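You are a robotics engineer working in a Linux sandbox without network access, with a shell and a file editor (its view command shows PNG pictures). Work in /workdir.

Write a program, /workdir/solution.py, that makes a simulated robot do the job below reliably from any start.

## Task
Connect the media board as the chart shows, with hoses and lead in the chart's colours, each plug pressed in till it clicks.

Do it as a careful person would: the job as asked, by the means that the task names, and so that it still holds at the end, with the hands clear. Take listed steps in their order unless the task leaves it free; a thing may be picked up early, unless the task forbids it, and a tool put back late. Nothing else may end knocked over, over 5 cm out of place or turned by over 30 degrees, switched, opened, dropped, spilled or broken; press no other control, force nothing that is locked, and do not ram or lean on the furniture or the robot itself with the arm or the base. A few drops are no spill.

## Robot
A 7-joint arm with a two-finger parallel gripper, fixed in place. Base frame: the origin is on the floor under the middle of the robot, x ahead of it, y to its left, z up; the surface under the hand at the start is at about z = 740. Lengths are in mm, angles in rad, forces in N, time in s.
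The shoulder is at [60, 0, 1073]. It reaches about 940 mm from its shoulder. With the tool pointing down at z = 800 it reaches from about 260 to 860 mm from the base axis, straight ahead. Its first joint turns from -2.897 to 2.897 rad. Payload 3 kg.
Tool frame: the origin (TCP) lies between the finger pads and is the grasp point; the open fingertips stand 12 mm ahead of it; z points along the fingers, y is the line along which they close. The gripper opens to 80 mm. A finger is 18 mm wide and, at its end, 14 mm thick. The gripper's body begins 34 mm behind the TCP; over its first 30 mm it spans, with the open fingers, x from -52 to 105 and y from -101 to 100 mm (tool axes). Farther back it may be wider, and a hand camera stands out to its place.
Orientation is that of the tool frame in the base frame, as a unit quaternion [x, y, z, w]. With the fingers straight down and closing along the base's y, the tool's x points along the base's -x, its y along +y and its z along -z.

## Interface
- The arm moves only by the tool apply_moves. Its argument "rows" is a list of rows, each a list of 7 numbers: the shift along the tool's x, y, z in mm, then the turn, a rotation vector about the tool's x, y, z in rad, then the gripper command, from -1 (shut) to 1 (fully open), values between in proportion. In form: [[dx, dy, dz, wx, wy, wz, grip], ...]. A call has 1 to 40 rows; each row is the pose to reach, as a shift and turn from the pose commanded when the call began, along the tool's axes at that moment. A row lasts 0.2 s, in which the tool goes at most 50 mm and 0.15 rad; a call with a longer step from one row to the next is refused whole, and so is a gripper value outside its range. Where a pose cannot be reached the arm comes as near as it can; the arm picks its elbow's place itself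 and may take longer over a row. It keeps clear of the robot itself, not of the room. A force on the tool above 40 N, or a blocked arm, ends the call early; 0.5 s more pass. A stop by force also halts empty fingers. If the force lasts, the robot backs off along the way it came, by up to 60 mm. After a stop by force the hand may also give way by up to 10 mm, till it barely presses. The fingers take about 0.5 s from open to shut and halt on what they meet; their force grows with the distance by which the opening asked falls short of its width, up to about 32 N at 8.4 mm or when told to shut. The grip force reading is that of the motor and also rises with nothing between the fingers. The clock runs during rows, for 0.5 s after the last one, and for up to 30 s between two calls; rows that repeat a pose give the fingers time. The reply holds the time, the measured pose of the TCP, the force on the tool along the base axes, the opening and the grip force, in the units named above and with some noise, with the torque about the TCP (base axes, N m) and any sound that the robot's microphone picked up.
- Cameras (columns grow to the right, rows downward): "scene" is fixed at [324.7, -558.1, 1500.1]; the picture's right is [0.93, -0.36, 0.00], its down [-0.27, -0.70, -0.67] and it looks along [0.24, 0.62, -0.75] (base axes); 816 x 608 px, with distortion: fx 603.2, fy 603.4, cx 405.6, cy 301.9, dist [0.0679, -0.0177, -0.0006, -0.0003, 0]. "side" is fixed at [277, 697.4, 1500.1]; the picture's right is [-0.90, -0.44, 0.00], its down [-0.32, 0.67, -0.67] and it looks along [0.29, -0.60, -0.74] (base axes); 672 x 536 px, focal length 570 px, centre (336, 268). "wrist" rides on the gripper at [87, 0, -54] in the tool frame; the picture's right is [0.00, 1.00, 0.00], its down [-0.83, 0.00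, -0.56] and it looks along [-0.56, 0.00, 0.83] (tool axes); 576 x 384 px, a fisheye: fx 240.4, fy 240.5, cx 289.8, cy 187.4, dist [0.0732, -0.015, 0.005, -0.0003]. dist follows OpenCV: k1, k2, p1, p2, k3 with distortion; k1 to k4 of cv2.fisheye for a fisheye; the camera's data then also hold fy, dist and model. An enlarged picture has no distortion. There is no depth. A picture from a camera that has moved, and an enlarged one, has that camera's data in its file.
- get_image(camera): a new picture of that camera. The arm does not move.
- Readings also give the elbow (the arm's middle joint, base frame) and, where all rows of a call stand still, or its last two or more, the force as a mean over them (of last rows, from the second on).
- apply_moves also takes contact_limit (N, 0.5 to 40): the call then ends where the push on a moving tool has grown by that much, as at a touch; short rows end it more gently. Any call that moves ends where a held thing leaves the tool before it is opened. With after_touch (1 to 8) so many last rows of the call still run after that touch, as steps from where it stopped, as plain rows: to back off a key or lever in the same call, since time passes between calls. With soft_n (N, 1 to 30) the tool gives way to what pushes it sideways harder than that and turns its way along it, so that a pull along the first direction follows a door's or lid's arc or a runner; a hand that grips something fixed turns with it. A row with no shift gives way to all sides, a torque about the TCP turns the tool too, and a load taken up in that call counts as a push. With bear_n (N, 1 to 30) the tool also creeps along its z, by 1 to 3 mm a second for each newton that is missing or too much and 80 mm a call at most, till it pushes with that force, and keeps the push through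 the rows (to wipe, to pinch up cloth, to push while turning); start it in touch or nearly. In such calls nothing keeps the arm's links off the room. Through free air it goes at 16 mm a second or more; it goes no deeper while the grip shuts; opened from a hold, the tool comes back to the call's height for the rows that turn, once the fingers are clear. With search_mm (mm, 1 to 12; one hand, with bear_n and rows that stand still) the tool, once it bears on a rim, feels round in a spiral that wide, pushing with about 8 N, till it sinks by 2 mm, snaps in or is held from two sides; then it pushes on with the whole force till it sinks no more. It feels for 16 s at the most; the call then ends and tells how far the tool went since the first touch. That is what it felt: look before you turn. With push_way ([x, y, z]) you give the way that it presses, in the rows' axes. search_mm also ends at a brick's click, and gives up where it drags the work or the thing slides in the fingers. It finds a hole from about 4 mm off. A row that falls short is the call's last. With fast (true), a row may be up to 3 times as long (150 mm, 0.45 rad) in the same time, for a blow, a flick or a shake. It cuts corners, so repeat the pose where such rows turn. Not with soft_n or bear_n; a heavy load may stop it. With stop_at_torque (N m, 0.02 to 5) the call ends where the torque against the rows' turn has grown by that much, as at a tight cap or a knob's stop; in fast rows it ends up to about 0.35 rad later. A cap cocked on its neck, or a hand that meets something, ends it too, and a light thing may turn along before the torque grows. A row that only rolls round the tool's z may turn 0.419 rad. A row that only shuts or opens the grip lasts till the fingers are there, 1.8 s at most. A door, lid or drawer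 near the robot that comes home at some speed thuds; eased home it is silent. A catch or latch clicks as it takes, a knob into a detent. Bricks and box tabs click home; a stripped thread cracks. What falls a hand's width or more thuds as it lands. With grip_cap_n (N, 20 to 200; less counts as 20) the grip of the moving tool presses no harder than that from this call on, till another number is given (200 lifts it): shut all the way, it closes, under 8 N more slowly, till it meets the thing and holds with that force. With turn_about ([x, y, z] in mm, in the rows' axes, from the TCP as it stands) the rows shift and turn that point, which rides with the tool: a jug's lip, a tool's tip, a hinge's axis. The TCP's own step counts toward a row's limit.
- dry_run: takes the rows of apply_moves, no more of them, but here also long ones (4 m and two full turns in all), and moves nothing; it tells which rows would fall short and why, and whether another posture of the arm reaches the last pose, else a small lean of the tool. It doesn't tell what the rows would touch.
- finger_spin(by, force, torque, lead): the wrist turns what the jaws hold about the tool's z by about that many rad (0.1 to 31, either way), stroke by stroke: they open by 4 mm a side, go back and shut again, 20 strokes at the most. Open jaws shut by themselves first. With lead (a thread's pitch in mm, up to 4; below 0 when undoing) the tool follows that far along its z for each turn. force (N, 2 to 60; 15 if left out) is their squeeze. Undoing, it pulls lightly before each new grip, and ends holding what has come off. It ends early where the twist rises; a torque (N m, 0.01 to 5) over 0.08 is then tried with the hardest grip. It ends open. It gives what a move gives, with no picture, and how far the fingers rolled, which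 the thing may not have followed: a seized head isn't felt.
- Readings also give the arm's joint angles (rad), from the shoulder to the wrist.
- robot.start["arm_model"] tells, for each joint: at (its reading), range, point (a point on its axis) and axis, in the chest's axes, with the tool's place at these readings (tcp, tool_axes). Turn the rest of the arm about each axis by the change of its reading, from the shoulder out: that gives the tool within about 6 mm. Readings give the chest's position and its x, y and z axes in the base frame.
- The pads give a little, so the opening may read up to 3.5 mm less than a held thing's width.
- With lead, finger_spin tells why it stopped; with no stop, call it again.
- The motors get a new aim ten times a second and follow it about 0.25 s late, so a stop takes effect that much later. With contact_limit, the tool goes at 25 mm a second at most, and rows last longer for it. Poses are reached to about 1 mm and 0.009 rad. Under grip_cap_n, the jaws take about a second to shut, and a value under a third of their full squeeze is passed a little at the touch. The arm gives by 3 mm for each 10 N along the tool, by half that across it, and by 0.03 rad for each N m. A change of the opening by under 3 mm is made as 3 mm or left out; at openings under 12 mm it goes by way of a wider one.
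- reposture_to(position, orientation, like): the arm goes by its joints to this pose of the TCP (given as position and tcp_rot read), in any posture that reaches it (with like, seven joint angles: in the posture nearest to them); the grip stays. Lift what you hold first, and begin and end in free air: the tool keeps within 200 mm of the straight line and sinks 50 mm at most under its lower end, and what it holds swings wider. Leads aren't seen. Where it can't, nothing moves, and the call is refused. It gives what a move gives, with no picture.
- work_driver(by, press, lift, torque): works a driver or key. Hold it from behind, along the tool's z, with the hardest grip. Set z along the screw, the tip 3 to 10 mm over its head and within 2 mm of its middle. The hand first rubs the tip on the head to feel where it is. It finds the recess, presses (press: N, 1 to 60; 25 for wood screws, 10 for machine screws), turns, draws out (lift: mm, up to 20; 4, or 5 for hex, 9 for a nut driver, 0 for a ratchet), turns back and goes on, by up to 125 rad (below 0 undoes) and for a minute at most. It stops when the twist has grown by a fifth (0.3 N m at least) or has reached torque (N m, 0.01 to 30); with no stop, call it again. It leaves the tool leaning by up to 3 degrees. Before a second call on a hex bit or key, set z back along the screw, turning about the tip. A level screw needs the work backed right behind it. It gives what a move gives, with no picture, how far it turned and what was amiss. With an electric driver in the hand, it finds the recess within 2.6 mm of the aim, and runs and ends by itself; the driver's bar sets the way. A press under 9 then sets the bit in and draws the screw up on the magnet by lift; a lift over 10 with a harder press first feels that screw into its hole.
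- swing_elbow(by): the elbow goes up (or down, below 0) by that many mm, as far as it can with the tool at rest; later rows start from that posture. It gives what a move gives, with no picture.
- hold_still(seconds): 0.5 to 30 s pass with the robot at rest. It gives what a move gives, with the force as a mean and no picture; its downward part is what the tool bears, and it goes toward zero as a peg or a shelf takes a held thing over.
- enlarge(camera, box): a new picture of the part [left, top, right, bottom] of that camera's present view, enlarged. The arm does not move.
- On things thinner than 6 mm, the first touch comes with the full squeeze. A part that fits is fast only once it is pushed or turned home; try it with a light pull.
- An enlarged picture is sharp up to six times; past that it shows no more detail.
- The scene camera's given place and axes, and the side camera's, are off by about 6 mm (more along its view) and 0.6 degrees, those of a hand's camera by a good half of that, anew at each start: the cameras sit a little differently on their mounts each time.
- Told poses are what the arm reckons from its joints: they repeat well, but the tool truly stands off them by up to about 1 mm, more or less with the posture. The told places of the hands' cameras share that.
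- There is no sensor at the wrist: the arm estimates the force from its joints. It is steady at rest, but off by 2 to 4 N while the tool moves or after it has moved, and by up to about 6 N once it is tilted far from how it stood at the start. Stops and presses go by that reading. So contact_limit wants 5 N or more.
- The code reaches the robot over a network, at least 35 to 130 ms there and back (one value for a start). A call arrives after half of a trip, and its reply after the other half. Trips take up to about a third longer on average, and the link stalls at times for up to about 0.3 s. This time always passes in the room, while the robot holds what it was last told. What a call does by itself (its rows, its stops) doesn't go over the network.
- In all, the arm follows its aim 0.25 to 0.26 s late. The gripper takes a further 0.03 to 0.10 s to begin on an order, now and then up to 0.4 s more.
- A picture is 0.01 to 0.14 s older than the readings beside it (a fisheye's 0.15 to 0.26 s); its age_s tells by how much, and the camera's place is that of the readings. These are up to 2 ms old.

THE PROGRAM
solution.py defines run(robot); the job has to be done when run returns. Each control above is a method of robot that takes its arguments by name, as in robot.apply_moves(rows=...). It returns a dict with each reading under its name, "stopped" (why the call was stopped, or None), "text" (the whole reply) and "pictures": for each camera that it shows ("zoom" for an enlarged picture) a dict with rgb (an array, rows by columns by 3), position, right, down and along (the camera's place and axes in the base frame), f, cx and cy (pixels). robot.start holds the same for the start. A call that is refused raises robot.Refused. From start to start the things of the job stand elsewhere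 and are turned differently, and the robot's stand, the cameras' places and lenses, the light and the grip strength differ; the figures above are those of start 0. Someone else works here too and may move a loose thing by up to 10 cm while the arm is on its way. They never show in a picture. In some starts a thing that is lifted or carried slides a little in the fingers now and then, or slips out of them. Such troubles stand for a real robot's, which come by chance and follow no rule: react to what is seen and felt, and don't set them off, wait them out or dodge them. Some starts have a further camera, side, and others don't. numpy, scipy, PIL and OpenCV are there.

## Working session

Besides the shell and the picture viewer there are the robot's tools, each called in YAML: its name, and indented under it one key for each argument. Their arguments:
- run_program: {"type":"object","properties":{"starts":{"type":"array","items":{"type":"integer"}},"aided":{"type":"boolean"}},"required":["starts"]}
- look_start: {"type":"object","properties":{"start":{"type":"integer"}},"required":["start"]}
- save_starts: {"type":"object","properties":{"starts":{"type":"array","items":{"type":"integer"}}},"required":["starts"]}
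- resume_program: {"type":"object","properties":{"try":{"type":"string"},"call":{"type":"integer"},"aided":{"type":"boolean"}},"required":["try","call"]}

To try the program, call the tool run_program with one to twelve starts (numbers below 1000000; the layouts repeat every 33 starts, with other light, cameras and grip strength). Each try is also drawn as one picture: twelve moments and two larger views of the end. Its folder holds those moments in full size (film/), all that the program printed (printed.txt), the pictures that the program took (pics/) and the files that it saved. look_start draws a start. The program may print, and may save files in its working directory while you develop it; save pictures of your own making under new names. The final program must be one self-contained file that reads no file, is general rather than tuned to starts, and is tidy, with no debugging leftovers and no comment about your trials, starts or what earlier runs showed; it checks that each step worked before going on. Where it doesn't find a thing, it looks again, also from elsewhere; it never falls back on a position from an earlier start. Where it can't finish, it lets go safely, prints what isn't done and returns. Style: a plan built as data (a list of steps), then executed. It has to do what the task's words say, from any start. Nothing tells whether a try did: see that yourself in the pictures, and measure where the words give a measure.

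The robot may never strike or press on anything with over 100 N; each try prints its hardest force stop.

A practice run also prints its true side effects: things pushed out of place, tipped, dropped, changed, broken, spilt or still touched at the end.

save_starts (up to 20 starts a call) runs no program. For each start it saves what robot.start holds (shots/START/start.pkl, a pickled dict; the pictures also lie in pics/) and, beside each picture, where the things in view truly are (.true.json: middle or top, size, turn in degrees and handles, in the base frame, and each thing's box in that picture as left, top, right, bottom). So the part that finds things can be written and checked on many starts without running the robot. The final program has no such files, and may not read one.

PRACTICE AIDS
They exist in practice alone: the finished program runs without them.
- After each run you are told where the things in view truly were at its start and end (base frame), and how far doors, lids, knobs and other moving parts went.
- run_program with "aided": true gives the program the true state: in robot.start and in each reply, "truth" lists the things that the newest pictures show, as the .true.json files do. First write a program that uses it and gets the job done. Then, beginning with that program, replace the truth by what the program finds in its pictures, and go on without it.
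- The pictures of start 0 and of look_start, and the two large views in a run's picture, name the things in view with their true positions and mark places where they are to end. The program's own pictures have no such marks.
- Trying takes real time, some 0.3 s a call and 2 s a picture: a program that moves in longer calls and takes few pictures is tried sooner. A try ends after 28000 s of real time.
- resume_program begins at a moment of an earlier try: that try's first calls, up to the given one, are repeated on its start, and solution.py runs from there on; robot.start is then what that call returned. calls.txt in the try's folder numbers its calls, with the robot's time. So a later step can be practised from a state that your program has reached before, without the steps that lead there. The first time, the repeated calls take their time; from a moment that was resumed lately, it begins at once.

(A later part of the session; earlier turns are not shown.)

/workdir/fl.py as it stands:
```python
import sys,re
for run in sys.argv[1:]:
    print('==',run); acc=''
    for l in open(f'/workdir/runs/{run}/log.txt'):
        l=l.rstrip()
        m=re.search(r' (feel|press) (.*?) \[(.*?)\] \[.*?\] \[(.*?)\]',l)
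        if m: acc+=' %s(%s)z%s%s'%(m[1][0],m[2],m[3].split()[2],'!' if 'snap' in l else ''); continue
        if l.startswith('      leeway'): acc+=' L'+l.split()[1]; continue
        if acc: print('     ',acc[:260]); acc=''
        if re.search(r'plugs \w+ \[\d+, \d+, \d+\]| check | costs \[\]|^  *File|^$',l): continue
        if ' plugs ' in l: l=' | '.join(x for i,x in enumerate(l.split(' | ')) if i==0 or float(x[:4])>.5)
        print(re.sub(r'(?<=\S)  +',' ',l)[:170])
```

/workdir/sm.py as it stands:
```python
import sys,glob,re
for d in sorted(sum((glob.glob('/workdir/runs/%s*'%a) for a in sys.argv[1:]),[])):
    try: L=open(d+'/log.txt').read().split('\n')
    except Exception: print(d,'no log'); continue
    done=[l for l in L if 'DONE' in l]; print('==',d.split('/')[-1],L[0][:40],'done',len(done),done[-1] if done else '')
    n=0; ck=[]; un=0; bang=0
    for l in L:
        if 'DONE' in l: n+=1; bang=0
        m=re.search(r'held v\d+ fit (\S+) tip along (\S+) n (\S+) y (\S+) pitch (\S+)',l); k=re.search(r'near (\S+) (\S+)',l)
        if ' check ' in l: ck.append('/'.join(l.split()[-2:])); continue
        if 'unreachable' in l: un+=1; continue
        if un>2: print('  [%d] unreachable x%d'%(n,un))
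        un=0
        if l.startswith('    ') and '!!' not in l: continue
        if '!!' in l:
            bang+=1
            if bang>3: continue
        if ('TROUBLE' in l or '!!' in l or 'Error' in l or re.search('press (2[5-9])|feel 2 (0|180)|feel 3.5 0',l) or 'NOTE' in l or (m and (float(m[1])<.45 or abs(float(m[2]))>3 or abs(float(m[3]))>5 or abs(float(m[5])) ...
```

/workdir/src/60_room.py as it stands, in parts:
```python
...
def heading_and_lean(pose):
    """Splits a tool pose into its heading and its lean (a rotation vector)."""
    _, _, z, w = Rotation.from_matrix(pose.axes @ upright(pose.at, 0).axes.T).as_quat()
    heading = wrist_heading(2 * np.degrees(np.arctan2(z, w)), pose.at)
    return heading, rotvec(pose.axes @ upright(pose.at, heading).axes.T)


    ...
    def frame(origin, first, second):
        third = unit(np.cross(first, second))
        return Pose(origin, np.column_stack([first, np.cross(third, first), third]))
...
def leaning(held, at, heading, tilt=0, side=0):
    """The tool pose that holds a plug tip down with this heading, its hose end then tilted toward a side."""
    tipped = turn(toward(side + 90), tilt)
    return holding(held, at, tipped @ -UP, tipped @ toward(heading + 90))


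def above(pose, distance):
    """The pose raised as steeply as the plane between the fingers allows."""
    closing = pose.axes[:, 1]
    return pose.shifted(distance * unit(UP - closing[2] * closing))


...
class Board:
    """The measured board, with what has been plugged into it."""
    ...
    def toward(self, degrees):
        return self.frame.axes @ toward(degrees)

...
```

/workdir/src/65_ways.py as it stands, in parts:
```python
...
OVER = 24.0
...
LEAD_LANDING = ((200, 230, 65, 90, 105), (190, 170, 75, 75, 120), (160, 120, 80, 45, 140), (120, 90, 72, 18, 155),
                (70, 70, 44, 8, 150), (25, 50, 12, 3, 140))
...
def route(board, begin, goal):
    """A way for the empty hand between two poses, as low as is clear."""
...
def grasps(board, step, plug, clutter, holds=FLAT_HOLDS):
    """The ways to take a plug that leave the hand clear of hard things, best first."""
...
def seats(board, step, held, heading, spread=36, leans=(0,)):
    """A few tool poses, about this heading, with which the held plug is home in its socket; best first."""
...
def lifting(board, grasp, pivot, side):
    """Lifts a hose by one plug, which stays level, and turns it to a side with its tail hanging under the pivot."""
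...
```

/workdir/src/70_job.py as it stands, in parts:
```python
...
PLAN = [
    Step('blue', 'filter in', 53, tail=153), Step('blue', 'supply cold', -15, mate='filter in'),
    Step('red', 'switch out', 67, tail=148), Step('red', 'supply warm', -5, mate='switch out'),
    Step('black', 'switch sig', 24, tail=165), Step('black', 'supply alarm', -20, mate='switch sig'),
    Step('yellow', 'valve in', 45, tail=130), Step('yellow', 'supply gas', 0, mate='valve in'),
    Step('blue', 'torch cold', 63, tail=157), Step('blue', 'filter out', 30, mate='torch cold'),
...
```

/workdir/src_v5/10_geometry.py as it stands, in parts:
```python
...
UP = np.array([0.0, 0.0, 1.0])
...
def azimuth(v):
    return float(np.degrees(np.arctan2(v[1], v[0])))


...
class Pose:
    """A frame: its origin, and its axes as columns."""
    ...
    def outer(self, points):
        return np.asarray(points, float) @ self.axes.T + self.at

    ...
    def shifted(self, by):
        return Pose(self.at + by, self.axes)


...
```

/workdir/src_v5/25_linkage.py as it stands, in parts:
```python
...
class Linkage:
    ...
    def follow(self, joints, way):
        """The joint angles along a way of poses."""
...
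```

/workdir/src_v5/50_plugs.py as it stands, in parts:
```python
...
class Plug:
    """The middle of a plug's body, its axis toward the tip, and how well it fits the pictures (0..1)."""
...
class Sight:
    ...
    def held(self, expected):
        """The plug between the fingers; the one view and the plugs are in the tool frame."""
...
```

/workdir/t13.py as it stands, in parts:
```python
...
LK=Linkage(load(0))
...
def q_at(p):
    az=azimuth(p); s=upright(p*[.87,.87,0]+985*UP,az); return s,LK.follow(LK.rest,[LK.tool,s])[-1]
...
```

run_program:
  starts: [52,58,55,69,53,38]
  aided: true

```text
start 52: the program ran to its end; ended at 732 s after 468 calls; force stops 0; side effects: none; picture: runs/037_start52/film.png
truly, at the start (base frame, mm): blue hose middle [389.0, -99.0, 744.0]; blue hose plug middle [380.0, 51.0, 747.0], turned -177.0 degrees; blue hose plug middle [399.0, -248.0, 747.0], turned -178.0 degrees; blue hose middle [539.0, 360.0, 744.0]; blue hose plug middle [591.0, 501.0, 747.0], turned 159.0 degrees; blue hose plug middle [488.0, 220.0, 747.0], turned 158.0 degrees; red hose middle [394.0, 354.0, 744.0]; red hose plug middle [391.0, 503.0, 747.0], turned -176.0 degrees; red hose plug middle [398.0, 204.0, 747.0], turned -177.0 degrees; red hose middle [489.0, -30.0, 744.0]; red hose plug middle [496.0, 119.0, 747.0], turned 179.0 degrees; red hose plug middle [482.0, -180.0, 747.0], turned 178.0 degrees; yellow hose middle [447.0, 360.0, 744.0]; yellow hose plug middle [447.0, 509.0, 747.0], turned -179.0 degrees; yellow hose plug middle [448.0, 210.0, 747.0], turned -180.0 degrees; yellow hose middle [425.0, -72.0, 744.0]
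truly, at the end (base frame, mm): blue hose middle [698.0, 30.0, 879.0]; blue hose plug middle [698.0, 92.0, 803.0], turned 76.0 degrees; blue hose plug middle [698.0, -38.0, 803.0], turned -118.0 degrees; blue hose middle [699.0, 256.0, 879.0]; blue hose plug middle [698.0, 318.0, 803.0], turned 30.0 degrees; blue hose plug middle [698.0, 188.0, 803.0], turned -129.0 degrees; red hose middle [652.0, 243.0, 875.0]; red hose plug middle [645.0, 162.0, 803.0], turned 66.0 degrees; red hose plug middle [657.0, 318.0, 803.0], turned -139.0 degrees; red hose middle [612.0, 22.0, 879.0]; red hose plug middle [592.0, -38.0, 803.0], turned 100.0 degrees; red hose plug middle [645.0, 68.0, 803.0], turned -134.0 degrees; yellow hose middle [590.0, 254.0, 879.0]; yellow hose plug middle [592.0, 188.0, 803.0], turned 46.0 degrees; yellow hose plug middle [587.0, 318.0, 803.0], turned -132.0 degrees; yellow hose middle [619.0, 29.0, 877.0]
filter in: the plug slipped out of the fingers.
switch sig: the plug slipped out of the fingers.
switch sig: the arm could not reach.
torch warm: the plug slipped out of the fingers.
All plugs have clicked and are home.

start 58: the program ran to its end; ended at 689 s after 478 calls; force stops 0; side effects: none; picture: runs/037_start58/film.png
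truly, at the start (base frame, mm): blue hose middle [442.0, -178.0, 744.0]; blue hose plug middle [433.0, -28.0, 747.0], turned -177.0 degrees; blue hose plug middle [451.0, -327.0, 747.0], turned -178.0 degrees; blue hose middle [572.0, 262.0, 744.0]; blue hose plug middle [565.0, 412.0, 747.0], turned -178.0 degrees; blue hose plug middle [578.0, 113.0, 747.0], turned -179.0 degrees; red hose middle [434.0, 310.0, 744.0]; red hose plug middle [421.0, 459.0, 747.0], turned -173.0 degrees; red hose plug middle [448.0, 161.0, 747.0], turned -174.0 degrees; red hose middle [549.0, -53.0, 744.0]; red hose plug middle [540.0, 96.0, 747.0], turned 179.0 degrees; red hose plug middle [564.0, -202.0, 747.0], turned -176.0 degrees; yellow hose middle [481.0, 308.0, 744.0]; yellow hose plug middle [476.0, 457.0, 747.0], turned -178.0 degrees; yellow hose plug middle [485.0, 159.0, 747.0], turned -178.0 degrees; yellow hose middle [515.0, -173.0, 744.0]
truly, at the end (base frame, mm): blue hose middle [748.0, -20.0, 879.0]; blue hose plug middle [748.0, 42.0, 803.0], turned 78.0 degrees; blue hose plug middle [748.0, -88.0, 803.0], turned -117.0 degrees; blue hose middle [750.0, 206.0, 880.0]; blue hose plug middle [748.0, 268.0, 803.0], turned -37.0 degrees; blue hose plug middle [748.0, 138.0, 803.0], turned -81.0 degrees; red hose middle [699.0, 192.0, 874.0]; red hose plug middle [707.0, 268.0, 803.0], turned 85.0 degrees; red hose plug middle [695.0, 112.0, 803.0], turned -159.0 degrees; red hose middle [662.0, -24.0, 878.0]; red hose plug middle [642.0, -88.0, 803.0], turned 81.0 degrees; red hose plug middle [696.0, 18.0, 803.0], turned -138.0 degrees; yellow hose middle [641.0, 204.0, 879.0]; yellow hose plug middle [642.0, 138.0, 803.0], turned 44.0 degrees; yellow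 hose plug middle [637.0, 268.0, 803.0], turned -135.0 degrees; yellow hose middle [668.0, -22.0, 877.0]
filter in: the plug slipped out of the fingers.
switch out: the plug slipped out of the fingers.
switch in: its plug had to be moved clear first.
torch gas: the plug slipped out of the fingers.
All plugs have clicked and are home.

start 55: the program ran to its end; ended at 631 s after 449 calls; force stops 0; side effects: none; picture: runs/037_start55/film.png
truly, at the start (base frame, mm): blue hose middle [506.0, -111.0, 744.0]; blue hose plug middle [509.0, 38.0, 747.0], turned 178.0 degrees; blue hose plug middle [502.0, -261.0, 747.0], turned 177.0 degrees; blue hose middle [652.0, 279.0, 744.0]; blue hose plug middle [668.0, 428.0, 747.0], turned 173.0 degrees; blue hose plug middle [635.0, 131.0, 747.0], turned 172.0 degrees; red hose middle [489.0, 295.0, 744.0]; red hose plug middle [478.0, 444.0, 747.0], turned -174.0 degrees; red hose plug middle [499.0, 146.0, 747.0], turned -175.0 degrees; red hose middle [612.0, -176.0, 744.0]; red hose plug middle [601.0, -27.0, 747.0], turned -174.0 degrees; red hose plug middle [623.0, -325.0, 747.0], turned -175.0 degrees; yellow hose middle [566.0, 206.0, 744.0]; yellow hose plug middle [555.0, 355.0, 747.0], turned -175.0 degrees; yellow hose plug middle [577.0, 57.0, 747.0], turned -176.0 degrees; yellow hose middle [571.0, -169.0, 744.0]
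truly, at the end (base frame, mm): blue hose middle [799.0, -19.0, 879.0]; blue hose plug middle [798.0, 42.0, 803.0], turned 94.0 degrees; blue hose plug middle [798.0, -88.0, 803.0], turned -118.0 degrees; blue hose middle [801.0, 207.0, 879.0]; blue hose plug middle [798.0, 138.0, 803.0], turned 54.0 degrees; blue hose plug middle [798.0, 268.0, 803.0], turned -153.0 degrees; red hose middle [751.0, 193.0, 875.0]; red hose plug middle [745.0, 112.0, 803.0], turned 68.0 degrees; red hose plug middle [757.0, 268.0, 803.0], turned -139.0 degrees; red hose middle [714.0, -30.0, 879.0]; red hose plug middle [692.0, -88.0, 803.0], turned 87.0 degrees; red hose plug middle [745.0, 18.0, 803.0], turned -142.0 degrees; yellow hose middle [692.0, 205.0, 879.0]; yellow hose plug middle [692.0, 138.0, 803.0], turned 46.0 degrees; yellow hose plug middle [687.0, 268.0, 803.0], turned -135.0 degrees; yellow hose middle [719.0, -20.0, 877.0]
filter in: its plug had to be moved clear first.
supply warm: the plug slipped out of the fingers.
filter out: the plug slipped out of the fingers.
torch warm: the plug slipped out of the fingers.
All plugs have clicked and are home.

start 69: the program ran to its end; ended at 698 s after 480 calls; force stops 0; side effects: none; picture: runs/037_start69/film.png
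truly, at the start (base frame, mm): blue hose middle [420.0, -28.0, 744.0]; blue hose plug middle [420.0, 122.0, 747.0], turned 179.0 degrees; blue hose plug middle [420.0, -177.0, 747.0], turned 178.0 degrees; blue hose middle [600.0, 432.0, 745.0]; blue hose plug middle [618.0, 580.0, 747.0], turned 175.0 degrees; blue hose plug middle [582.0, 283.0, 747.0], turned -9.0 degrees; red hose middle [429.0, 365.0, 744.0]; red hose plug middle [428.0, 514.0, 747.0], turned -177.0 degrees; red hose plug middle [430.0, 215.0, 747.0], turned -178.0 degrees; red hose middle [502.0, -76.0, 750.0]; red hose plug middle [493.0, 73.0, 747.0], turned 3.0 degrees; red hose plug middle [501.0, -225.0, 748.0], turned 180.0 degrees; yellow hose middle [492.0, 305.0, 744.0]; yellow hose plug middle [490.0, 455.0, 747.0], turned -179.0 degrees; yellow hose plug middle [494.0, 156.0, 747.0], turned -179.0 degrees; yellow hose middle [516.0, -15.0, 744.0]
truly, at the end (base frame, mm): blue hose middle [761.0, 46.0, 862.0]; blue hose plug middle [748.0, 93.0, 803.0], turned 75.0 degrees; blue hose plug middle [748.0, -39.0, 805.0], turned -125.0 degrees; blue hose middle [747.0, 255.0, 879.0]; blue hose plug middle [748.0, 318.0, 803.0], turned -14.0 degrees; blue hose plug middle [748.0, 188.0, 803.0], turned -83.0 degrees; red hose middle [702.0, 243.0, 875.0]; red hose plug middle [695.0, 162.0, 803.0], turned 66.0 degrees; red hose plug middle [707.0, 318.0, 803.0], turned -139.0 degrees; red hose middle [662.0, 20.0, 879.0]; red hose plug middle [642.0, -38.0, 803.0], turned -176.0 degrees; red hose plug middle [695.0, 68.0, 803.0], turned 129.0 degrees; yellow hose middle [641.0, 255.0, 879.0]; yellow hose plug middle [642.0, 188.0, 803.0], turned 46.0 degrees; yellow hose plug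 middle [637.0, 318.0, 803.0], turned -133.0 degrees; yellow hose middle [668.0, 28.0, 877.0]
filter in: its plug had to be moved clear first.
switch sig: the plug slipped out of the fingers.
filter out: the plug slipped out of the fingers.
torch warm: the plug slipped out of the fingers.
All plugs have clicked and are home.

start 53: the program ran to its end; ended at 680 s after 476 calls; force stops 0; side effects: none; picture: runs/037_start53/film.png
truly, at the start (base frame, mm): blue hose middle [644.0, -190.0, 744.0]; blue hose plug middle [655.0, -41.0, 747.0], turned 175.0 degrees; blue hose plug middle [634.0, -339.0, 747.0], turned 174.0 degrees; blue hose middle [680.0, 316.0, 744.0]; blue hose plug middle [702.0, 464.0, 747.0], turned 171.0 degrees; blue hose plug middle [658.0, 168.0, 747.0], turned 170.0 degrees; red hose middle [536.0, 362.0, 744.0]; red hose plug middle [545.0, 511.0, 747.0], turned 179.0 degrees; red hose plug middle [527.0, 212.0, 747.0], turned 178.0 degrees; red hose middle [635.0, -55.0, 744.0]; red hose plug middle [645.0, 94.0, 747.0], turned 178.0 degrees; red hose plug middle [624.0, -204.0, 747.0], turned 177.0 degrees; yellow hose middle [601.0, 325.0, 744.0]; yellow hose plug middle [596.0, 474.0, 747.0], turned -178.0 degrees; yellow hose plug middle [605.0, 175.0, 747.0], turned -178.0 degrees; yellow hose middle [574.0, -69.0, 744.0]
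truly, at the end (base frame, mm): blue hose middle [862.0, 47.0, 864.0]; blue hose plug middle [848.0, 93.0, 803.0], turned 58.0 degrees; blue hose plug middle [848.0, -39.0, 805.0], turned -126.0 degrees; blue hose middle [849.0, 256.0, 879.0]; blue hose plug middle [848.0, 318.0, 803.0], turned 31.0 degrees; blue hose plug middle [848.0, 188.0, 803.0], turned -127.0 degrees; red hose middle [802.0, 242.0, 875.0]; red hose plug middle [795.0, 162.0, 803.0], turned 66.0 degrees; red hose plug middle [807.0, 318.0, 803.0], turned -138.0 degrees; red hose middle [764.0, 20.0, 880.0]; red hose plug middle [742.0, -38.0, 803.0], turned -60.0 degrees; red hose plug middle [795.0, 68.0, 803.0], turned 0.0 degrees; yellow hose middle [742.0, 255.0, 879.0]; yellow hose plug middle [742.0, 188.0, 803.0], turned 45.0 degrees; yellow hose plug middle [737.0, 318.0, 803.0], turned -134.0 degrees; yellow hose middle [771.0, 30.0, 877.0]
filter in: its plug had to be moved clear first.
switch sig: the plug slipped out of the fingers.
filter out: the plug slipped out of the fingers.
switch in: the plug slipped out of the fingers.
All plugs have clicked and are home.

start 38: the program ran to its end; ended at 954 s after 688 calls; force stops 0; side effects: none; picture: runs/037_start38/film.png
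truly, at the start (base frame, mm): blue hose middle [458.0, -178.0, 744.0]; blue hose plug middle [458.0, -29.0, 747.0], turned 179.0 degrees; blue hose plug middle [459.0, -328.0, 747.0], turned 178.0 degrees; blue hose middle [578.0, 221.0, 744.0]; blue hose plug middle [612.0, 367.0, 747.0], turned 166.0 degrees; blue hose plug middle [544.0, 75.0, 747.0], turned 165.0 degrees; red hose middle [447.0, 224.0, 744.0]; red hose plug middle [443.0, 373.0, 747.0], turned -177.0 degrees; red hose plug middle [450.0, 74.0, 747.0], turned -178.0 degrees; red hose middle [534.0, -188.0, 744.0]; red hose plug middle [533.0, -39.0, 747.0], turned -177.0 degrees; red hose plug middle [536.0, -338.0, 747.0], turned -178.0 degrees; yellow hose middle [489.0, 258.0, 744.0]; yellow hose plug middle [496.0, 408.0, 747.0], turned 178.0 degrees; yellow hose plug middle [482.0, 109.0, 747.0], turned 177.0 degrees; yellow hose middle [496.0, -159.0, 744.0]
truly, at the end (base frame, mm): blue hose middle [732.0, -42.0, 846.0]; blue hose plug middle [721.0, 85.0, 785.0], turned -15.0 degrees; blue hose plug middle [748.0, -137.0, 803.0], turned -118.0 degrees; blue hose middle [749.0, 157.0, 879.0]; blue hose plug middle [748.0, 88.0, 803.0], turned 49.0 degrees; blue hose plug middle [748.0, 218.0, 803.0], turned -146.0 degrees; red hose middle [700.0, 143.0, 875.0]; red hose plug middle [695.0, 62.0, 803.0], turned 67.0 degrees; red hose plug middle [707.0, 218.0, 803.0], turned -139.0 degrees; red hose middle [667.0, -83.0, 880.0]; red hose plug middle [642.0, -138.0, 803.0], turned 115.0 degrees; red hose plug middle [695.0, -32.0, 803.0], turned -136.0 degrees; yellow hose middle [663.0, -73.0, 877.0]; yellow hose plug middle [695.0, -138.0, 803.0], turned 59.0 degrees; yellow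 hose plug middle [642.0, -8.0, 803.0], turned -118.0 degrees; yellow hose middle [642.0, 154.0, 879.0]
supply cold: the plug slipped out of the fingers.
switch sig: its plug had to be moved clear first.
switch sig: its plug had to be moved clear first.
switch sig: the plug has turned too far in the fingers.
supply alarm: its plug had to be moved clear first.
valve in: the plug slipped out of the fingers.
filter out: the plug slipped out of the fingers.
filter out: its plug was not found.
filter out: its plug was not found.
filter out: its plug was not found.
filter out: its plug was not found.
filter out: its plug was not found.
filter out: its plug was not found.
filter out: its plug was not found.
```

```bash
cd /workdir && python3 sm.py 037 | cut -c1-140
```

```text
== 037_start38 NOTE drops {9: 0.82, 6: 0.44, 1: 0.62} done 13 860.8 DONE valve out wall 1668 call 606
  [0] NOTE drops {9: 0.82, 6: 0.44, 1: 0.62}
  [0]    !! 37.9 apply_moves stopped in row 3: the force on the tool changed by as much as was asked; the commanded pose now lies on the row
  [1]  81.7 NOTE test drop 6 11 [-32.4 188.2 135.3]
  [1]  86.0 TROUBLE supply cold the plug slipped out of the fingers 0.0
  [4] 217.7 near 0.71 65 93 65
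  [4] 224.8 TROUBLE switch sig its plug had to be moved clear first 13.9
  [4] 262.8 near 0.67 64 80 65
  [4] 269.1 TROUBLE switch sig its plug had to be moved clear first 13.9
  [4] 312.9  held v51 fit 0.62 tip along -2.3 n -3.3 y -1.0 pitch -10.7 gap 13.9 [ 2.9 -0.6 -2.7  2.2  0.  -0.3 -0.5]
  [4] 312.9 TROUBLE switch sig the plug has turned too far in the fingers 13.9
  [5] 397.8 near 0.66 72 -4 65
  [5]    !! 401.9 apply_moves stopped in row 3: the force on the tool changed by as much as was asked; the commanded pose now lies on the ro
  [5] 406.0 TROUBLE supply alarm its plug had to be moved clear first 14.3
  [6] 468.3 NOTE test drop 9 22 [-177.9   22.3  329.3]
  [6] 478.4 TROUBLE valve in the plug slipped out of the fingers 0.0
  [6]    !! 500.0 apply_moves stopped in row 3: the force on the tool changed by as much as was asked; the commanded pose now lies on the ro
  [9] 612.8 NOTE test drop 9 11 [ 45.3 -52.3 135. ]
  [9] 617.7 TROUBLE filter out the plug slipped out of the fingers 0.0
  [9] 644.5 TROUBLE filter out its plug was not found 79.6
  [9] 670.4 TROUBLE filter out its plug was not found 79.6
  [9] 696.3 TROUBLE filter out its plug was not found 79.6
  [9] 722.1 TROUBLE filter out its plug was not found 79.6
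  [13] 901.7 TROUBLE filter out its plug was not found 79.6
  [13] 927.7 TROUBLE filter out its plug was not found 79.6
  [13] 953.9 TROUBLE filter out its plug was not found 79.6
  [13] RuntimeError: enough
== 037_start52 NOTE drops {4: 0.25, 0: 0.54, 12: 0.66} done 14 711.5 DONE valve out wall 1318 call 452
  [0] NOTE drops {4: 0.25, 0: 0.54, 12: 0.66}
  [0]    !! 53.8 apply_moves None ['heard: thud']
  [0]  42.1 NOTE test drop 12 23 [-162.3   23.3  333.1]
  [0]  54.8 TROUBLE filter in the plug slipped out of the fingers 0.0
  [4]    !! 238.1 apply_moves None ['heard: thud']
  [4] 234.4 NOTE test drop 3 12 [-124.9 -327.2  220.3]
  [4] 239.2 TROUBLE switch sig the plug slipped out of the fingers 0.0
  [4]    !! 283.7 apply_moves None ['out of reach, approached as far as the arm can: row 3 (row 3: joint 6 at its end (1 is at the shoulder)
  [4]    !! 284.5 apply_moves None ['out of reach, approached as far as the arm can: row 1 (row 1: joint 6 at its end (1 is at the shoulder)
  [4] 285.3 TROUBLE switch sig the arm could not reach 14.1
  [5] 379.9  held v51 fit 0.55 tip along -1.3 n -3.1 y -0.9 pitch -10.3 gap 14.2 [ 1.3  0.8 -0.8  2.1 -0.4  0.2  1.5]
  [12] 645.7 NOTE test drop 7 11 [-138.8 -138.3  134.2]
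  [12] 651.0 TROUBLE torch warm the plug slipped out of the fingers 0.0
  [12] 661.2 near 0.67 46 -30 37
== 037_start53 NOTE drops {10: 0.44, 4: 0.22, 9: 0.71} done 14 661.2 DONE valve out wall 1210 call 460
  [0] NOTE drops {10: 0.44, 4: 0.22, 9: 0.71}
  [0]  51.4 near 0.62 74 78 65
  [0]    !! 55.5 apply_moves stopped in row 3: the force on the tool changed by as much as was asked; the commanded pose now lies on the row
  [0]  58.6 TROUBLE filter in its plug had to be moved clear first 13.5
  [0] 103.0  feel 2 0 [ 1.5  1.4 -0.8] [-0.1 -0.5  0.1] [-2.9  0.4  8.8] 14.1 []
  [4]    !! 247.8 apply_moves None ['heard: thud']
  [4] 244.7 NOTE test drop 2 12 [-118.1 -324.7  128.3]
  [4] 248.8 TROUBLE switch sig the plug slipped out of the fingers 0.0
  [5] 312.4  held v50 fit 0.65 tip along -3.0 n -1.2 y -0.6 pitch -10.8 gap 13.9 [ 1.1  1.1 -0.7  1.6  0.1  0.3  1. ]
  [9] 450.7 NOTE test drop 7 11 [ -4.1 -39.1 134.3]
  [9] 455.2 TROUBLE filter out the plug slipped out of the fingers 5.3
  [9]    !! 459.1 apply_moves stopped in row 5: the force on the tool changed by as much as was asked; the commanded pose now lies on the ro
  [9] 459.1  NOTE lower err [  7.  -11.2  14.3] [ 9.6 -6.1  4.4] [0.03, 0.15, 0.08]
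  [9]    !! 461.8 apply_moves stopped in row 10: the force on the tool changed by as much as was asked; the commanded pose now lies on the r
  [10]    !! 517.3 apply_moves None ['heard: thud']
  [10] 509.7 NOTE test drop 7 18 [-181.5  -29.5  333.4]
  [10] 518.3 TROUBLE switch in the plug slipped out of the fingers 0.0
  [10] 549.2  held v76 fit 0.55 tip along -1.0 n -5.1 y -0.9 pitch -8.6 gap 14.1 [-0.3  0.8  0.5  1.7  0.8  0.2 -1.6]
== 037_start55 NOTE drops {12: 0.64, 3: 0.36, 9: 0.34} done 14 613.9 DONE valve out wall 1226 call 434
  [0] NOTE drops {12: 0.64, 3: 0.36, 9: 0.34}
  [0]  52.5 near 0.65 59 -98 65
  [0]  59.5 TROUBLE filter in its plug had to be moved clear first 13.9
  [1] 126.5  held v23 fit 0.57 tip along 4.8 n -7.2 y 0.8 pitch -5.0 gap 14.1 [ 0.8  1.  -0.6  1.6 -0.1  0.2  1. ]
  [3] 191.3 NOTE test drop 3 11 [-172.   125.4  110.5]
  [3] 194.9 TROUBLE supply warm the plug slipped out of the fingers 0.0
  [4] 245.8 near 0.67 67 -85 57
  [5] 290.4  held v46 fit 0.61 tip along 3.4 n -2.6 y 1.3 pitch -10.6 gap 14.1 [ 1.   0.8 -0.6  1.9 -0.4  0.2  1.3]
  [9] 422.6 NOTE test drop 3 11 [-129.4  -91.2  110.4]
  [9] 426.0 TROUBLE filter out the plug slipped out of the fingers 0.0
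  [9] 435.6 near 0.61 47 -18 37
  [12] 549.4 NOTE test drop 7 11 [-137.  -138.3  135. ]
  [12] 554.4 TROUBLE torch warm the plug slipped out of the fingers 0.0
== 037_start58 NOTE drops {11: 0.3, 2: 0.55, 0: 0.57} done 14 672.3 DONE valve out wall 1302 call 463
  [0] NOTE drops {11: 0.3, 2: 0.55, 0: 0.57}
  [0]    !! 50.8 apply_moves None ['heard: thud']
  [0]  38.9 NOTE test drop 12 22 [-148.4   34.2  342.2]
  [0]  51.8 TROUBLE filter in the plug slipped out of the fingers 0.0
  [2]    !! 153.2 apply_moves None ['heard: thud']
  [2] 141.7 NOTE test drop 12 22 [-153.1   22.8  342.3]
  [2] 154.2 TROUBLE switch out the plug slipped out of the fingers 0.0
  [2] 198.9  feel 2 0 [1.2 2.  0.4] [-0.1 -0.1 -0.3] [-1.5  3.  12.9] 14.0 []
  [5] 304.1  held v44 fit 0.60 tip along -0.8 n -0.3 y 1.5 pitch -12.9 gap 13.6 [ 1.3  0.9 -0.8  2.   0.2  0.1  1. ]
  [5] 310.8  feel 2 0 [ 1.2 -0.9 -3.1] [ 0.  -0.3  0. ] [-1.3  2.9  3.8] 13.4 []
  [10] 490.7 near 0.7 71 -85 65
  [10]    !! 494.8 apply_moves stopped in row 3: the force on the tool changed by as much as was asked; the commanded pose now lies on the r
  [10] 497.5 TROUBLE switch in its plug had to be moved clear first 13.8
  [10]    !! 520.8 apply_moves stopped in row 3: the force on the tool changed by as much as was asked; the commanded pose now lies on the r
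  [10] 547.2  press 25 -4 0 [ -0.3   0.1 -14.3] [ 0.3 -5.1 -0.4] [-4.6  4.9 27.6] 13.6 []
  [10] 548.3  press 25 4 0 [ -0.4   0.1 -17.5] [0.1 3.4 0. ] [-12.5   1.3  20.2] 13.8 ['heard: snap']
  [11]    !! 574.5 apply_moves None ['heard: thud']
  [11] 568.2 NOTE test drop 5 19 [-180.8 -208.2  318.6]
  [11] 575.5 TROUBLE torch gas the plug slipped out of the fingers 0.0
  [12] 635.8  held v84 fit 0.58 tip along 1.2 n -1.0 y 0.7 pitch -10.4 gap 13.2 [ 0.1  0.5 -0.3  2.2  1.5  0.6 -2.2]
== 037_start69 NOTE drops {12: 0.19, 4: 0.38, 9: 0.71} done 14 675.7 DONE valve out wall 1332 call 464
  [0] NOTE drops {12: 0.19, 4: 0.38, 9: 0.71}
  [0]  52.4 near 0.64 104 80 90
  [0]  60.2 TROUBLE filter in its plug had to be moved clear first 13.9
  [4]    !! 247.1 apply_moves None ['heard: thud']
  [4] 242.9 NOTE test drop 4 12 [-126.8 -280.2  308.6]
  [4] 248.2 TROUBLE switch sig the plug slipped out of the fingers 0.0
  [4] 274.4 near 0.69 61 139 46
  [5] 327.6  held v52 fit 0.63 tip along -2.5 n -3.4 y -0.5 pitch -11.0 gap 14.5 [ 1.3  0.9 -0.8  1.9 -0.1  0.2  1.2]
  [9] 472.9 NOTE test drop 7 11 [ -9.2 -40.7 134.7]
  [9] 477.8 TROUBLE filter out the plug slipped out of the fingers 5.3
  [9] 502.6  held v71 fit 0.61 tip along 0.7 n -4.3 y -0.3 pitch -11.1 gap 13.9 [-0.4  0.7  0.6  2.   0.6 -0.1 -1.1]
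  [10]    !! 533.0 apply_moves stopped in row 3: the force on the tool changed by as much as was asked; the commanded pose now lies on the r
  [12] 613.4 NOTE test drop 2 11 [-142.1   70.5   71.2]
  [12] 616.9 TROUBLE torch warm the plug slipped out of the fingers 0.0
  [12] 628.3 near 0.69 48 -24 37
  [12] 637.4  held v86 fit 0.60 tip along -1.9 n 1.8 y 0.9 pitch -10.1 gap 12.9 [-0.2  0.4  0.1  2.2  1.5  0.4 -2.2]
```

```bash
cd /workdir && python3 fl.py 037_start38 | awk '/DONE supply warm/,/DONE supply alarm/' | cut -c1-150;  python3 fl.py 037_start52 | awk '/TROUBLE switch sig/,/DONE switch sig/' | cut -c1-150
```

```text
184.5 DONE supply warm wall 317 call 131
193.7 plugs black [26, 27]
198.5 plugs black [28, 29] 0.69 [-112.8 -46.7 8.4] 96 3
203.7 plugs black [30, 31] 0.66 [ -92.9 -341.4 7.4] -87 0
       L-0.23 L-0.43 L-1.78 L-1.64
203.7 unreachable 37 0.12
203.7 costs [37, 37, 43, 46, 50, 52]
       L-0.23 L-0.43 L-1.78 L-1.64
203.7 unreachable 37 0.05
       L0.94
217.7 near 0.71 65 93 65
221.5 down err [ 0.2 0.2 -0.6] [ 1. -0.8 1.3] [] [-0.6 0.7 0.1 1.9 -1.1 0.5 -1.2]
224.8 TROUBLE switch sig its plug had to be moved clear first 13.9
238.7 plugs black [35, 36]
243.3 plugs black [37, 38] 0.70 [-125.4 -143.7 7.4] 76 1
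248.6 plugs black [39, 40] 0.74 [-190. -432.4 6.7] -99 1 | 0.53 [-138.9 -166.3 19.6] 31 -42
       L-0.34 L-0.57 L-1.83 L-1.47
248.6 unreachable 36 0.12
248.6 costs [36, 40, 40, 48, 52, 52]
       L-0.34 L-0.57 L-1.83 L-1.47
248.6 unreachable 36 0.05
       L-0.34 L-0.57 L-1.83 L-1.47
248.6 unreachable 36 -0.25
       L0.84
262.8 near 0.67 64 80 65
266.5 down err [0.1 0.8 0. ] [-0.4 0.9 2.6] [] [-0.5 0.7 -0.2 2.1 -0.9 0.3 -1.2]
269.1 TROUBLE switch sig its plug had to be moved clear first 13.9
281.0 plugs black [44, 45]
285.6 plugs black [46, 47] 0.70 [-130. -157.8 7.9] 73 2
290.7 plugs black [48, 49] 0.73 [-209.2 -441.4 8.5] -98 -9 | 0.56 [-129.1 -157.7 7.2] 67 -6
       L0.31
296.4 near 0.65 12 82 37
300.2 down err [-0.1 0. -0.2] [1.2 0.2 2.4] [] [-0.4 0.7 -0.3 2.1 -1.5 0.5 -0.7]
312.9 held v51 fit 0.62 tip along -2.3 n -3.3 y -1.0 pitch -10.7 gap 13.9 [ 2.9 -0.6 -2.7 2.2 0. -0.3 -0.5]
       L-0.02
      dry 3 would fall short: row 2, 3 (row 2: joint 6 at its end (1 is at the shoulder); short by 4.0 mm and 0.0 rad; another posture of the arm reac
       L-0.15 L-0.38 L-0.65 L-0.94
312.9 TROUBLE switch sig the plug has turned too far in the fingers 13.9
335.5 plugs black [52, 53]
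342.3 plugs black [54, 55]
347.1 plugs black [56, 57] 0.74 [-220.9 -239.9 9.3] 30 -3 | 0.72 [-212.5 -437.5 8. ] 5 0
       L0.31
353.9 near 0.69 45 -175 40
357.6 down err [-0.8 -0.4 0. ] [-1.4 1.1 0.6] [] [-1. 0.7 0.1 2.1 1.8 0.7 0.5]
374.7 held v59 fit 0.66 tip along -0.6 n -0.7 y 0.2 pitch -1.2 gap 13.9 [ 0.4 0.6 -0.1 2. 2.1 0.2 -2.2]
       L0.60
374.7 seat 24 [-0. -0.] [ 4.6 10.4] -4.0 [-0.4 0.1]
       f(0 0)z-3.1 p(18 0 0)z-12.6!
383.7 DONE switch sig wall 678 call 257
388.8 plugs black [60, 61] 0.69 [-102.6 132.1 10.1] 172 -7
       L0.71
397.8 near 0.66 72 -4 65
   !! 401.9 apply_moves stopped in row 3: the force on the tool changed by as much as was asked; the commanded pose now lies on the row's line, as far
401.9 down err [-0.7 -0.5 3.3] [-0.9 2.1 3. ] ["stopped in row 3: the force on the tool changed by as much as was asked; the commanded pose now lies o
406.0 TROUBLE supply alarm its plug had to be moved clear first 14.3
416.0 plugs black [65, 66]
419.8 plugs black [67, 68] 0.53 [-55.9 81.2 83.8] -69 -2 | 0.51 [-71.6 81.9 77.9] -97 -20
424.3 plugs black [69, 70] 0.73 [-192.1 10.9 8.2] -151 -11 | 0.52 [-35.6 -24.4 46.7] -66 -6
       L-0.02 L0.40 L0.34 L0.01 L0.47
428.6 near 0.7 26 28 40
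432.4 down err [-0.2 -0. 0.1] [1.2 3.5 0.4] [] [ 0.2 0.6 -0. 2.1 -0.2 1.1 -0.2]
439.7 held v72 fit 0.69 tip along -1.8 n -3.1 y -0.7 pitch -7.1 gap 13.9 [ 1.3 0.9 -0.9 2.1 0. 0.2 1.3]
       L0.62
439.7 seat -32 [ 0. -0.] [ 4.5 22. ] 28.0 [-0.4 -0.1]
       f(0 0)z-3.6 p(18 0 0)z-12.7!
449.0 DONE supply alarm wall 812 call 311
239.2 TROUBLE switch sig the plug slipped out of the fingers 0.0
250.9 plugs black [33, 34]
255.7 plugs black [35, 36] 0.61 [-101.3 -113. 7.5] 82 2 | 0.52 [ -96.6 -101.2 6.9] 56 -7
261.1 plugs black [37, 38] 0.65 [-146.7 -405.2 7.2] -98 0
       L-0.41 L-0.11 L-1.43 L-1.17
261.1 unreachable 29 0.12
261.1 costs [29, 36, 40, 40, 48, 52]
       L-0.41 L-0.11 L-1.43 L-1.17
261.1 unreachable 29 0.05
       L-0.58 L-0.39 L-1.42 L-1.11
261.1 unreachable 52 0.05
       L-0.41 L-0.11 L-1.43 L-1.17
267.8 near 0.7 29 84 46
271.8 down err [-0.2 0.7 0.7] [-2.5 0.1 4.3] [] [-0. 0.6 -0.3 2.2 -1.2 0.6 -0.7]
   !! 283.7 apply_moves None ['out of reach, approached as far as the arm can: row 3 (row 3: joint 6 at its end (1 is at the shoulder); short by 13.0 
   !! 284.5 apply_moves None ['out of reach, approached as far as the arm can: row 1 (row 1: joint 6 at its end (1 is at the shoulder); short by 9.0 m
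   !! 285.3 apply_moves None ['out of reach, approached as far as the arm can: row 1 (row 1: joint 6 at its end (1 is at the shoulder); short by 8.0 m
285.3 TROUBLE switch sig the arm could not reach 14.1
311.2 plugs black [40, 41]
316.1 plugs black [42, 43] 0.59 [-145.4 -215. 10.9] -9 -22 | 0.51 [-171.6 -205.3 22.8] -33 -50
321.2 plugs black [44, 45] 0.71 [-142. -223.5 8. ] 4 -3 | 0.66 [-147.1 -416.4 9.5] -65 -10
       L0.28
328.1 near 0.7 13 115 37
332.2 down err [ 0.2 -1.1 0.3] [ 1.1 -0.6 -1.4] [] [-0.2 0.6 -0.4 2.2 -2.2 0.3 -0.2]
345.4 held v47 fit 0.63 tip along -2.4 n -0.4 y -0.4 pitch -1.6 gap 14.1 [-1. 1.4 1.3 2.2 -2.2 0.8 1.1]
       L0.32
345.4 seat 24 [ 0. -0.] [4.4 8.6] -4.0 [-0.2 -0. ]
       f(0 0)z-3.2 p(18 0 0)z-13.!
354.9 DONE switch sig wall 594 call 222
```

```bash
cd /workdir && cat > t36.py <<'E'
from t13 import *
CS=((645,140),(695,40),(695,90),(695,140),(695,240),(745,40),(745,90),(745,240),(795,40),(795,140))
def way(board, step, grasp, seat,k):
    mouth, outward = board.mouth(step.socket), board.toward(step.tail + 33)
    yaw, final = azimuth(board.toward(0)), heading_and_lean(seat)[0]
    landing = [leaning(grasp.held, mouth + out * outward + height * UP, final + turned+k[1]*np.sin(np.radians(2*tilt)), tilt, yaw + side-k[0]*np.sin(np.radians(2*tilt)))
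               for out, height, turned, tilt, side in LEAD_LANDING]
    pivot = mouth + 170 * board.toward(step.tail) + 250 * UP
    return lifting(board, grasp, pivot, yaw + 85) + landing + [seat.shifted(OVER * UP)]
KS=((0,0),(0,20),(0,40),(20,0),(40,0),(25,25))
def ev(c):
    B=Board(Pose(np.array([*c,740.]),np.eye(3))); none=np.zeros((0,3))
    for step in PLAN[:4]: B.seat(step)
    step=PLAN[4]; out=''
    for x,y,az in ((-93,-341,-87),(-130,-390,-92),(-200,-430,-99),(-190,-50,95)):
        p=Plug(B.frame.outer([x,y,7.5]),toward(az))
        g=grasps(B,step,p,none)[0]; s,q=q_at(p.at); q1=LK.follow(q,[*route(B,s,above(g.pose,70)),g.pose])[-1]
        out+='\n%s %d %d h%d sl%d '%(c,x,y,heading_and_lean(g.pose)[0],np.degrees(np.arccos(g.held.axis[2])))
        seat=seats(B,step,g.held,24)[0]
        for k in KS:
            W=way(B,step,g,seat,k)
            Q=LK.follow(q1,[g.pose,*W,seat.shifted(-10*UP)])
            M=np.minimum(Q-LK.low,LK.high-Q); out+=' %3d/%d(%.1f)'%(100*M.min(),M.min(0).argmin()+1,np.abs(Q[:,0]).max())
    return out
if __name__=='__main__':
    print(KS)
    for r in mp.Pool(2).imap(ev,CS): print(r)
E
python3 t36.py
```

```text
((0, 0), (0, 20), (0, 40), (20, 0), (40, 0), (25, 25))

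(645, 140) -93 -341 h90 sl45  -49/6(2.5)   9/5(0.7)   0/5(0.5)   5/5(0.6)  -4/5(0.4)  -5/5(0.4)
(645, 140) -130 -390 h87 sl39   25/4(1.8)  29/5(0.7)  19/5(0.5)  23/5(0.6)  12/5(0.5)  12/5(0.5)
(645, 140) -200 -430 h80 sl39   25/4(1.6)  26/5(0.6)  15/5(0.5)  19/5(0.5)   9/5(0.4)   9/5(0.4)
(645, 140) -190 -50 h-84 sl39  -26/6(2.6)  37/4(0.8)  28/5(0.6)  32/5(0.7)  22/5(0.6)  22/5(0.6)

(695, 40) -93 -341 h90 sl45   30/4(1.5)  39/4(0.6)  41/5(0.5)  43/4(0.5)  39/5(0.4)  38/5(0.4)
(695, 40) -130 -390 h87 sl39   30/4(1.1)  41/4(0.6)  46/4(0.5)  44/4(0.5)  51/4(0.5)  50/4(0.5)
(695, 40) -200 -430 h80 sl39   30/4(1.1)  40/4(0.6)  46/4(0.4)  44/4(0.5)  51/4(0.4)  50/4(0.4)
(695, 40) -190 -50 h-84 sl39   30/4(0.9)  40/4(0.4)  46/4(0.3)  44/4(0.3)  50/4(0.3)  49/4(0.3)

(695, 90) -93 -341 h90 sl45   34/4(0.9)  32/5(0.5)  26/5(0.4)  29/5(0.4)  23/5(0.4)  22/5(0.4)
(695, 90) -130 -390 h87 sl39   34/4(0.6)  45/4(0.5)  52/5(0.5)  48/4(0.5)  47/5(0.5)  48/5(0.5)
(695, 90) -200 -430 h80 sl39   34/4(0.5)  45/4(0.4)  50/5(0.4)  48/4(0.4)  45/5(0.4)  45/5(0.4)
(695, 90) -190 -50 h-84 sl39   35/4(0.5)  45/4(0.4)  50/5(0.4)  48/4(0.4)  44/5(0.4)  45/5(0.4)

(695, 140) -93 -341 h90 sl45   18/5(0.5)  14/5(0.5)   9/5(0.4)  10/5(0.4)   5/5(0.4)   5/5(0.4)
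(695, 140) -130 -390 h87 sl39   32/5(0.5)  42/5(0.5)  39/5(0.5)  35/5(0.5)  32/5(0.5)  34/5(0.5)
(695, 140) -200 -430 h80 sl39   29/5(0.4)  39/5(0.4)  36/5(0.4)  32/5(0.4)  28/5(0.4)  31/5(0.4)
(695, 140) -190 -50 h-84 sl39   30/5(0.4)  41/5(0.4)  38/5(0.4)  34/5(0.4)  31/5(0.4)  33/5(0.4)

(695, 240) -93 -341 h90 sl45  -25/6(0.6) -19/5(0.6) -17/5(0.6) -18/5(0.6) -35/6(0.6) -18/5(0.6)
(695, 240) -130 -390 h87 sl39   14/6(0.5) -13/6(0.5) -13/6(0.5)   1/6(0.5)   2/6(0.5)  -4/6(0.5)
(695, 240) -200 -430 h80 sl39   16/6(0.6)  -3/6(0.4)  -3/6(0.4)   8/6(0.4)   9/6(0.4)   4/6(0.4)
(695, 240) -190 -50 h-84 sl39   14/6(0.5) -11/6(0.5) -11/6(0.5)   2/6(0.5)   3/6(0.5)  -2/6(0.5)

(745, 40) -93 -341 h90 sl45   44/4(0.4)  54/4(0.4)  54/5(0.4)  54/5(0.4)  52/5(0.4)  52/5(0.4)
(745, 40) -130 -390 h87 sl39   46/4(0.5)  55/4(0.5)  61/4(0.5)  59/4(0.5)  59/6(0.5)  61/6(0.5)
(745, 40) -200 -430 h80 sl39   46/4(0.5)  55/4(0.5)  61/4(0.5)  59/4(0.5)  58/6(0.5)  60/6(0.5)
(745, 40) -190 -50 h-84 sl39   42/6(0.4)  53/6(0.2)  51/6(0.2)  47/6(0.3)  45/6(0.3)  46/6(0.3)

(745, 90) -93 -341 h90 sl45   37/5(0.4)  42/5(0.4)  41/5(0.4)  38/5(0.4)  36/5(0.4)  37/5(0.4)
(745, 90) -130 -390 h87 sl39   43/6(0.5)  53/6(0.5)  52/6(0.5)  48/6(0.5)  47/6(0.5)  49/6(0.5)
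(745, 90) -200 -430 h80 sl39   44/6(0.5)  51/6(0.5)  50/6(0.5)  46/6(0.5)  45/6(0.5)  47/6(0.5)
(745, 90) -190 -50 h-84 sl39   11/6(0.6)  43/6(0.2)  43/6(0.2)  44/6(0.3)   8/6(0.4)  41/6(0.3)

(745, 240) -93 -341 h90 sl45    4/6(0.5) -18/6(0.5) -21/6(0.5)  -8/6(0.5) -10/6(0.5) -16/6(0.5)
(745, 240) -130 -390 h87 sl39   35/6(0.5)  36/6(0.5)  36/6(0.5)  35/6(0.6)  35/6(0.5)  35/6(0.5)
(745, 240) -200 -430 h80 sl39   35/6(0.5)  35/6(0.5)  35/6(0.5)  35/6(0.5)  35/6(0.5)  35/6(0.5)
(745, 240) -190 -50 h-84 sl39   34/6(0.5)  35/6(0.4)  35/6(0.4)  35/6(0.4)  35/6(0.4)  35/6(0.4)

(795, 40) -93 -341 h90 sl45   47/6(0.4)  59/6(0.4)  59/6(0.4)  55/6(0.4)  55/6(0.4)  57/6(0.4)
(795, 40) -130 -390 h87 sl39   43/6(0.5)  54/6(0.5)  56/6(0.5)  51/6(0.5)  51/6(0.5)  54/6(0.5)
(795, 40) -200 -430 h80 sl39   43/6(0.5)  53/6(0.5)  56/6(0.5)  50/6(0.5)  51/6(0.5)  53/6(0.5)
(795, 40) -190 -50 h-84 sl39   40/6(0.8)  42/6(0.5)  42/6(0.4)  41/6(0.5)  41/6(0.5)  41/6(0.5)

(795, 140) -93 -341 h90 sl45   10/6(0.5)  44/6(0.5)  43/6(0.5)  -1/6(0.5)   2/6(0.5)  45/6(0.5)
(795, 140) -130 -390 h87 sl39   42/6(0.5)  45/6(0.5)  46/6(0.5)  44/6(0.5)  44/6(0.5)  45/6(0.5)
(795, 140) -200 -430 h80 sl39   41/6(0.5)  44/6(0.5)  45/6(0.5)  43/6(0.5)  44/6(0.5)  44/6(0.5)
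(795, 140) -190 -50 h-84 sl39   40/6(0.7)  41/6(0.5)  41/6(0.4)  40/6(0.5)  40/6(0.5)  41/6(0.4)
```

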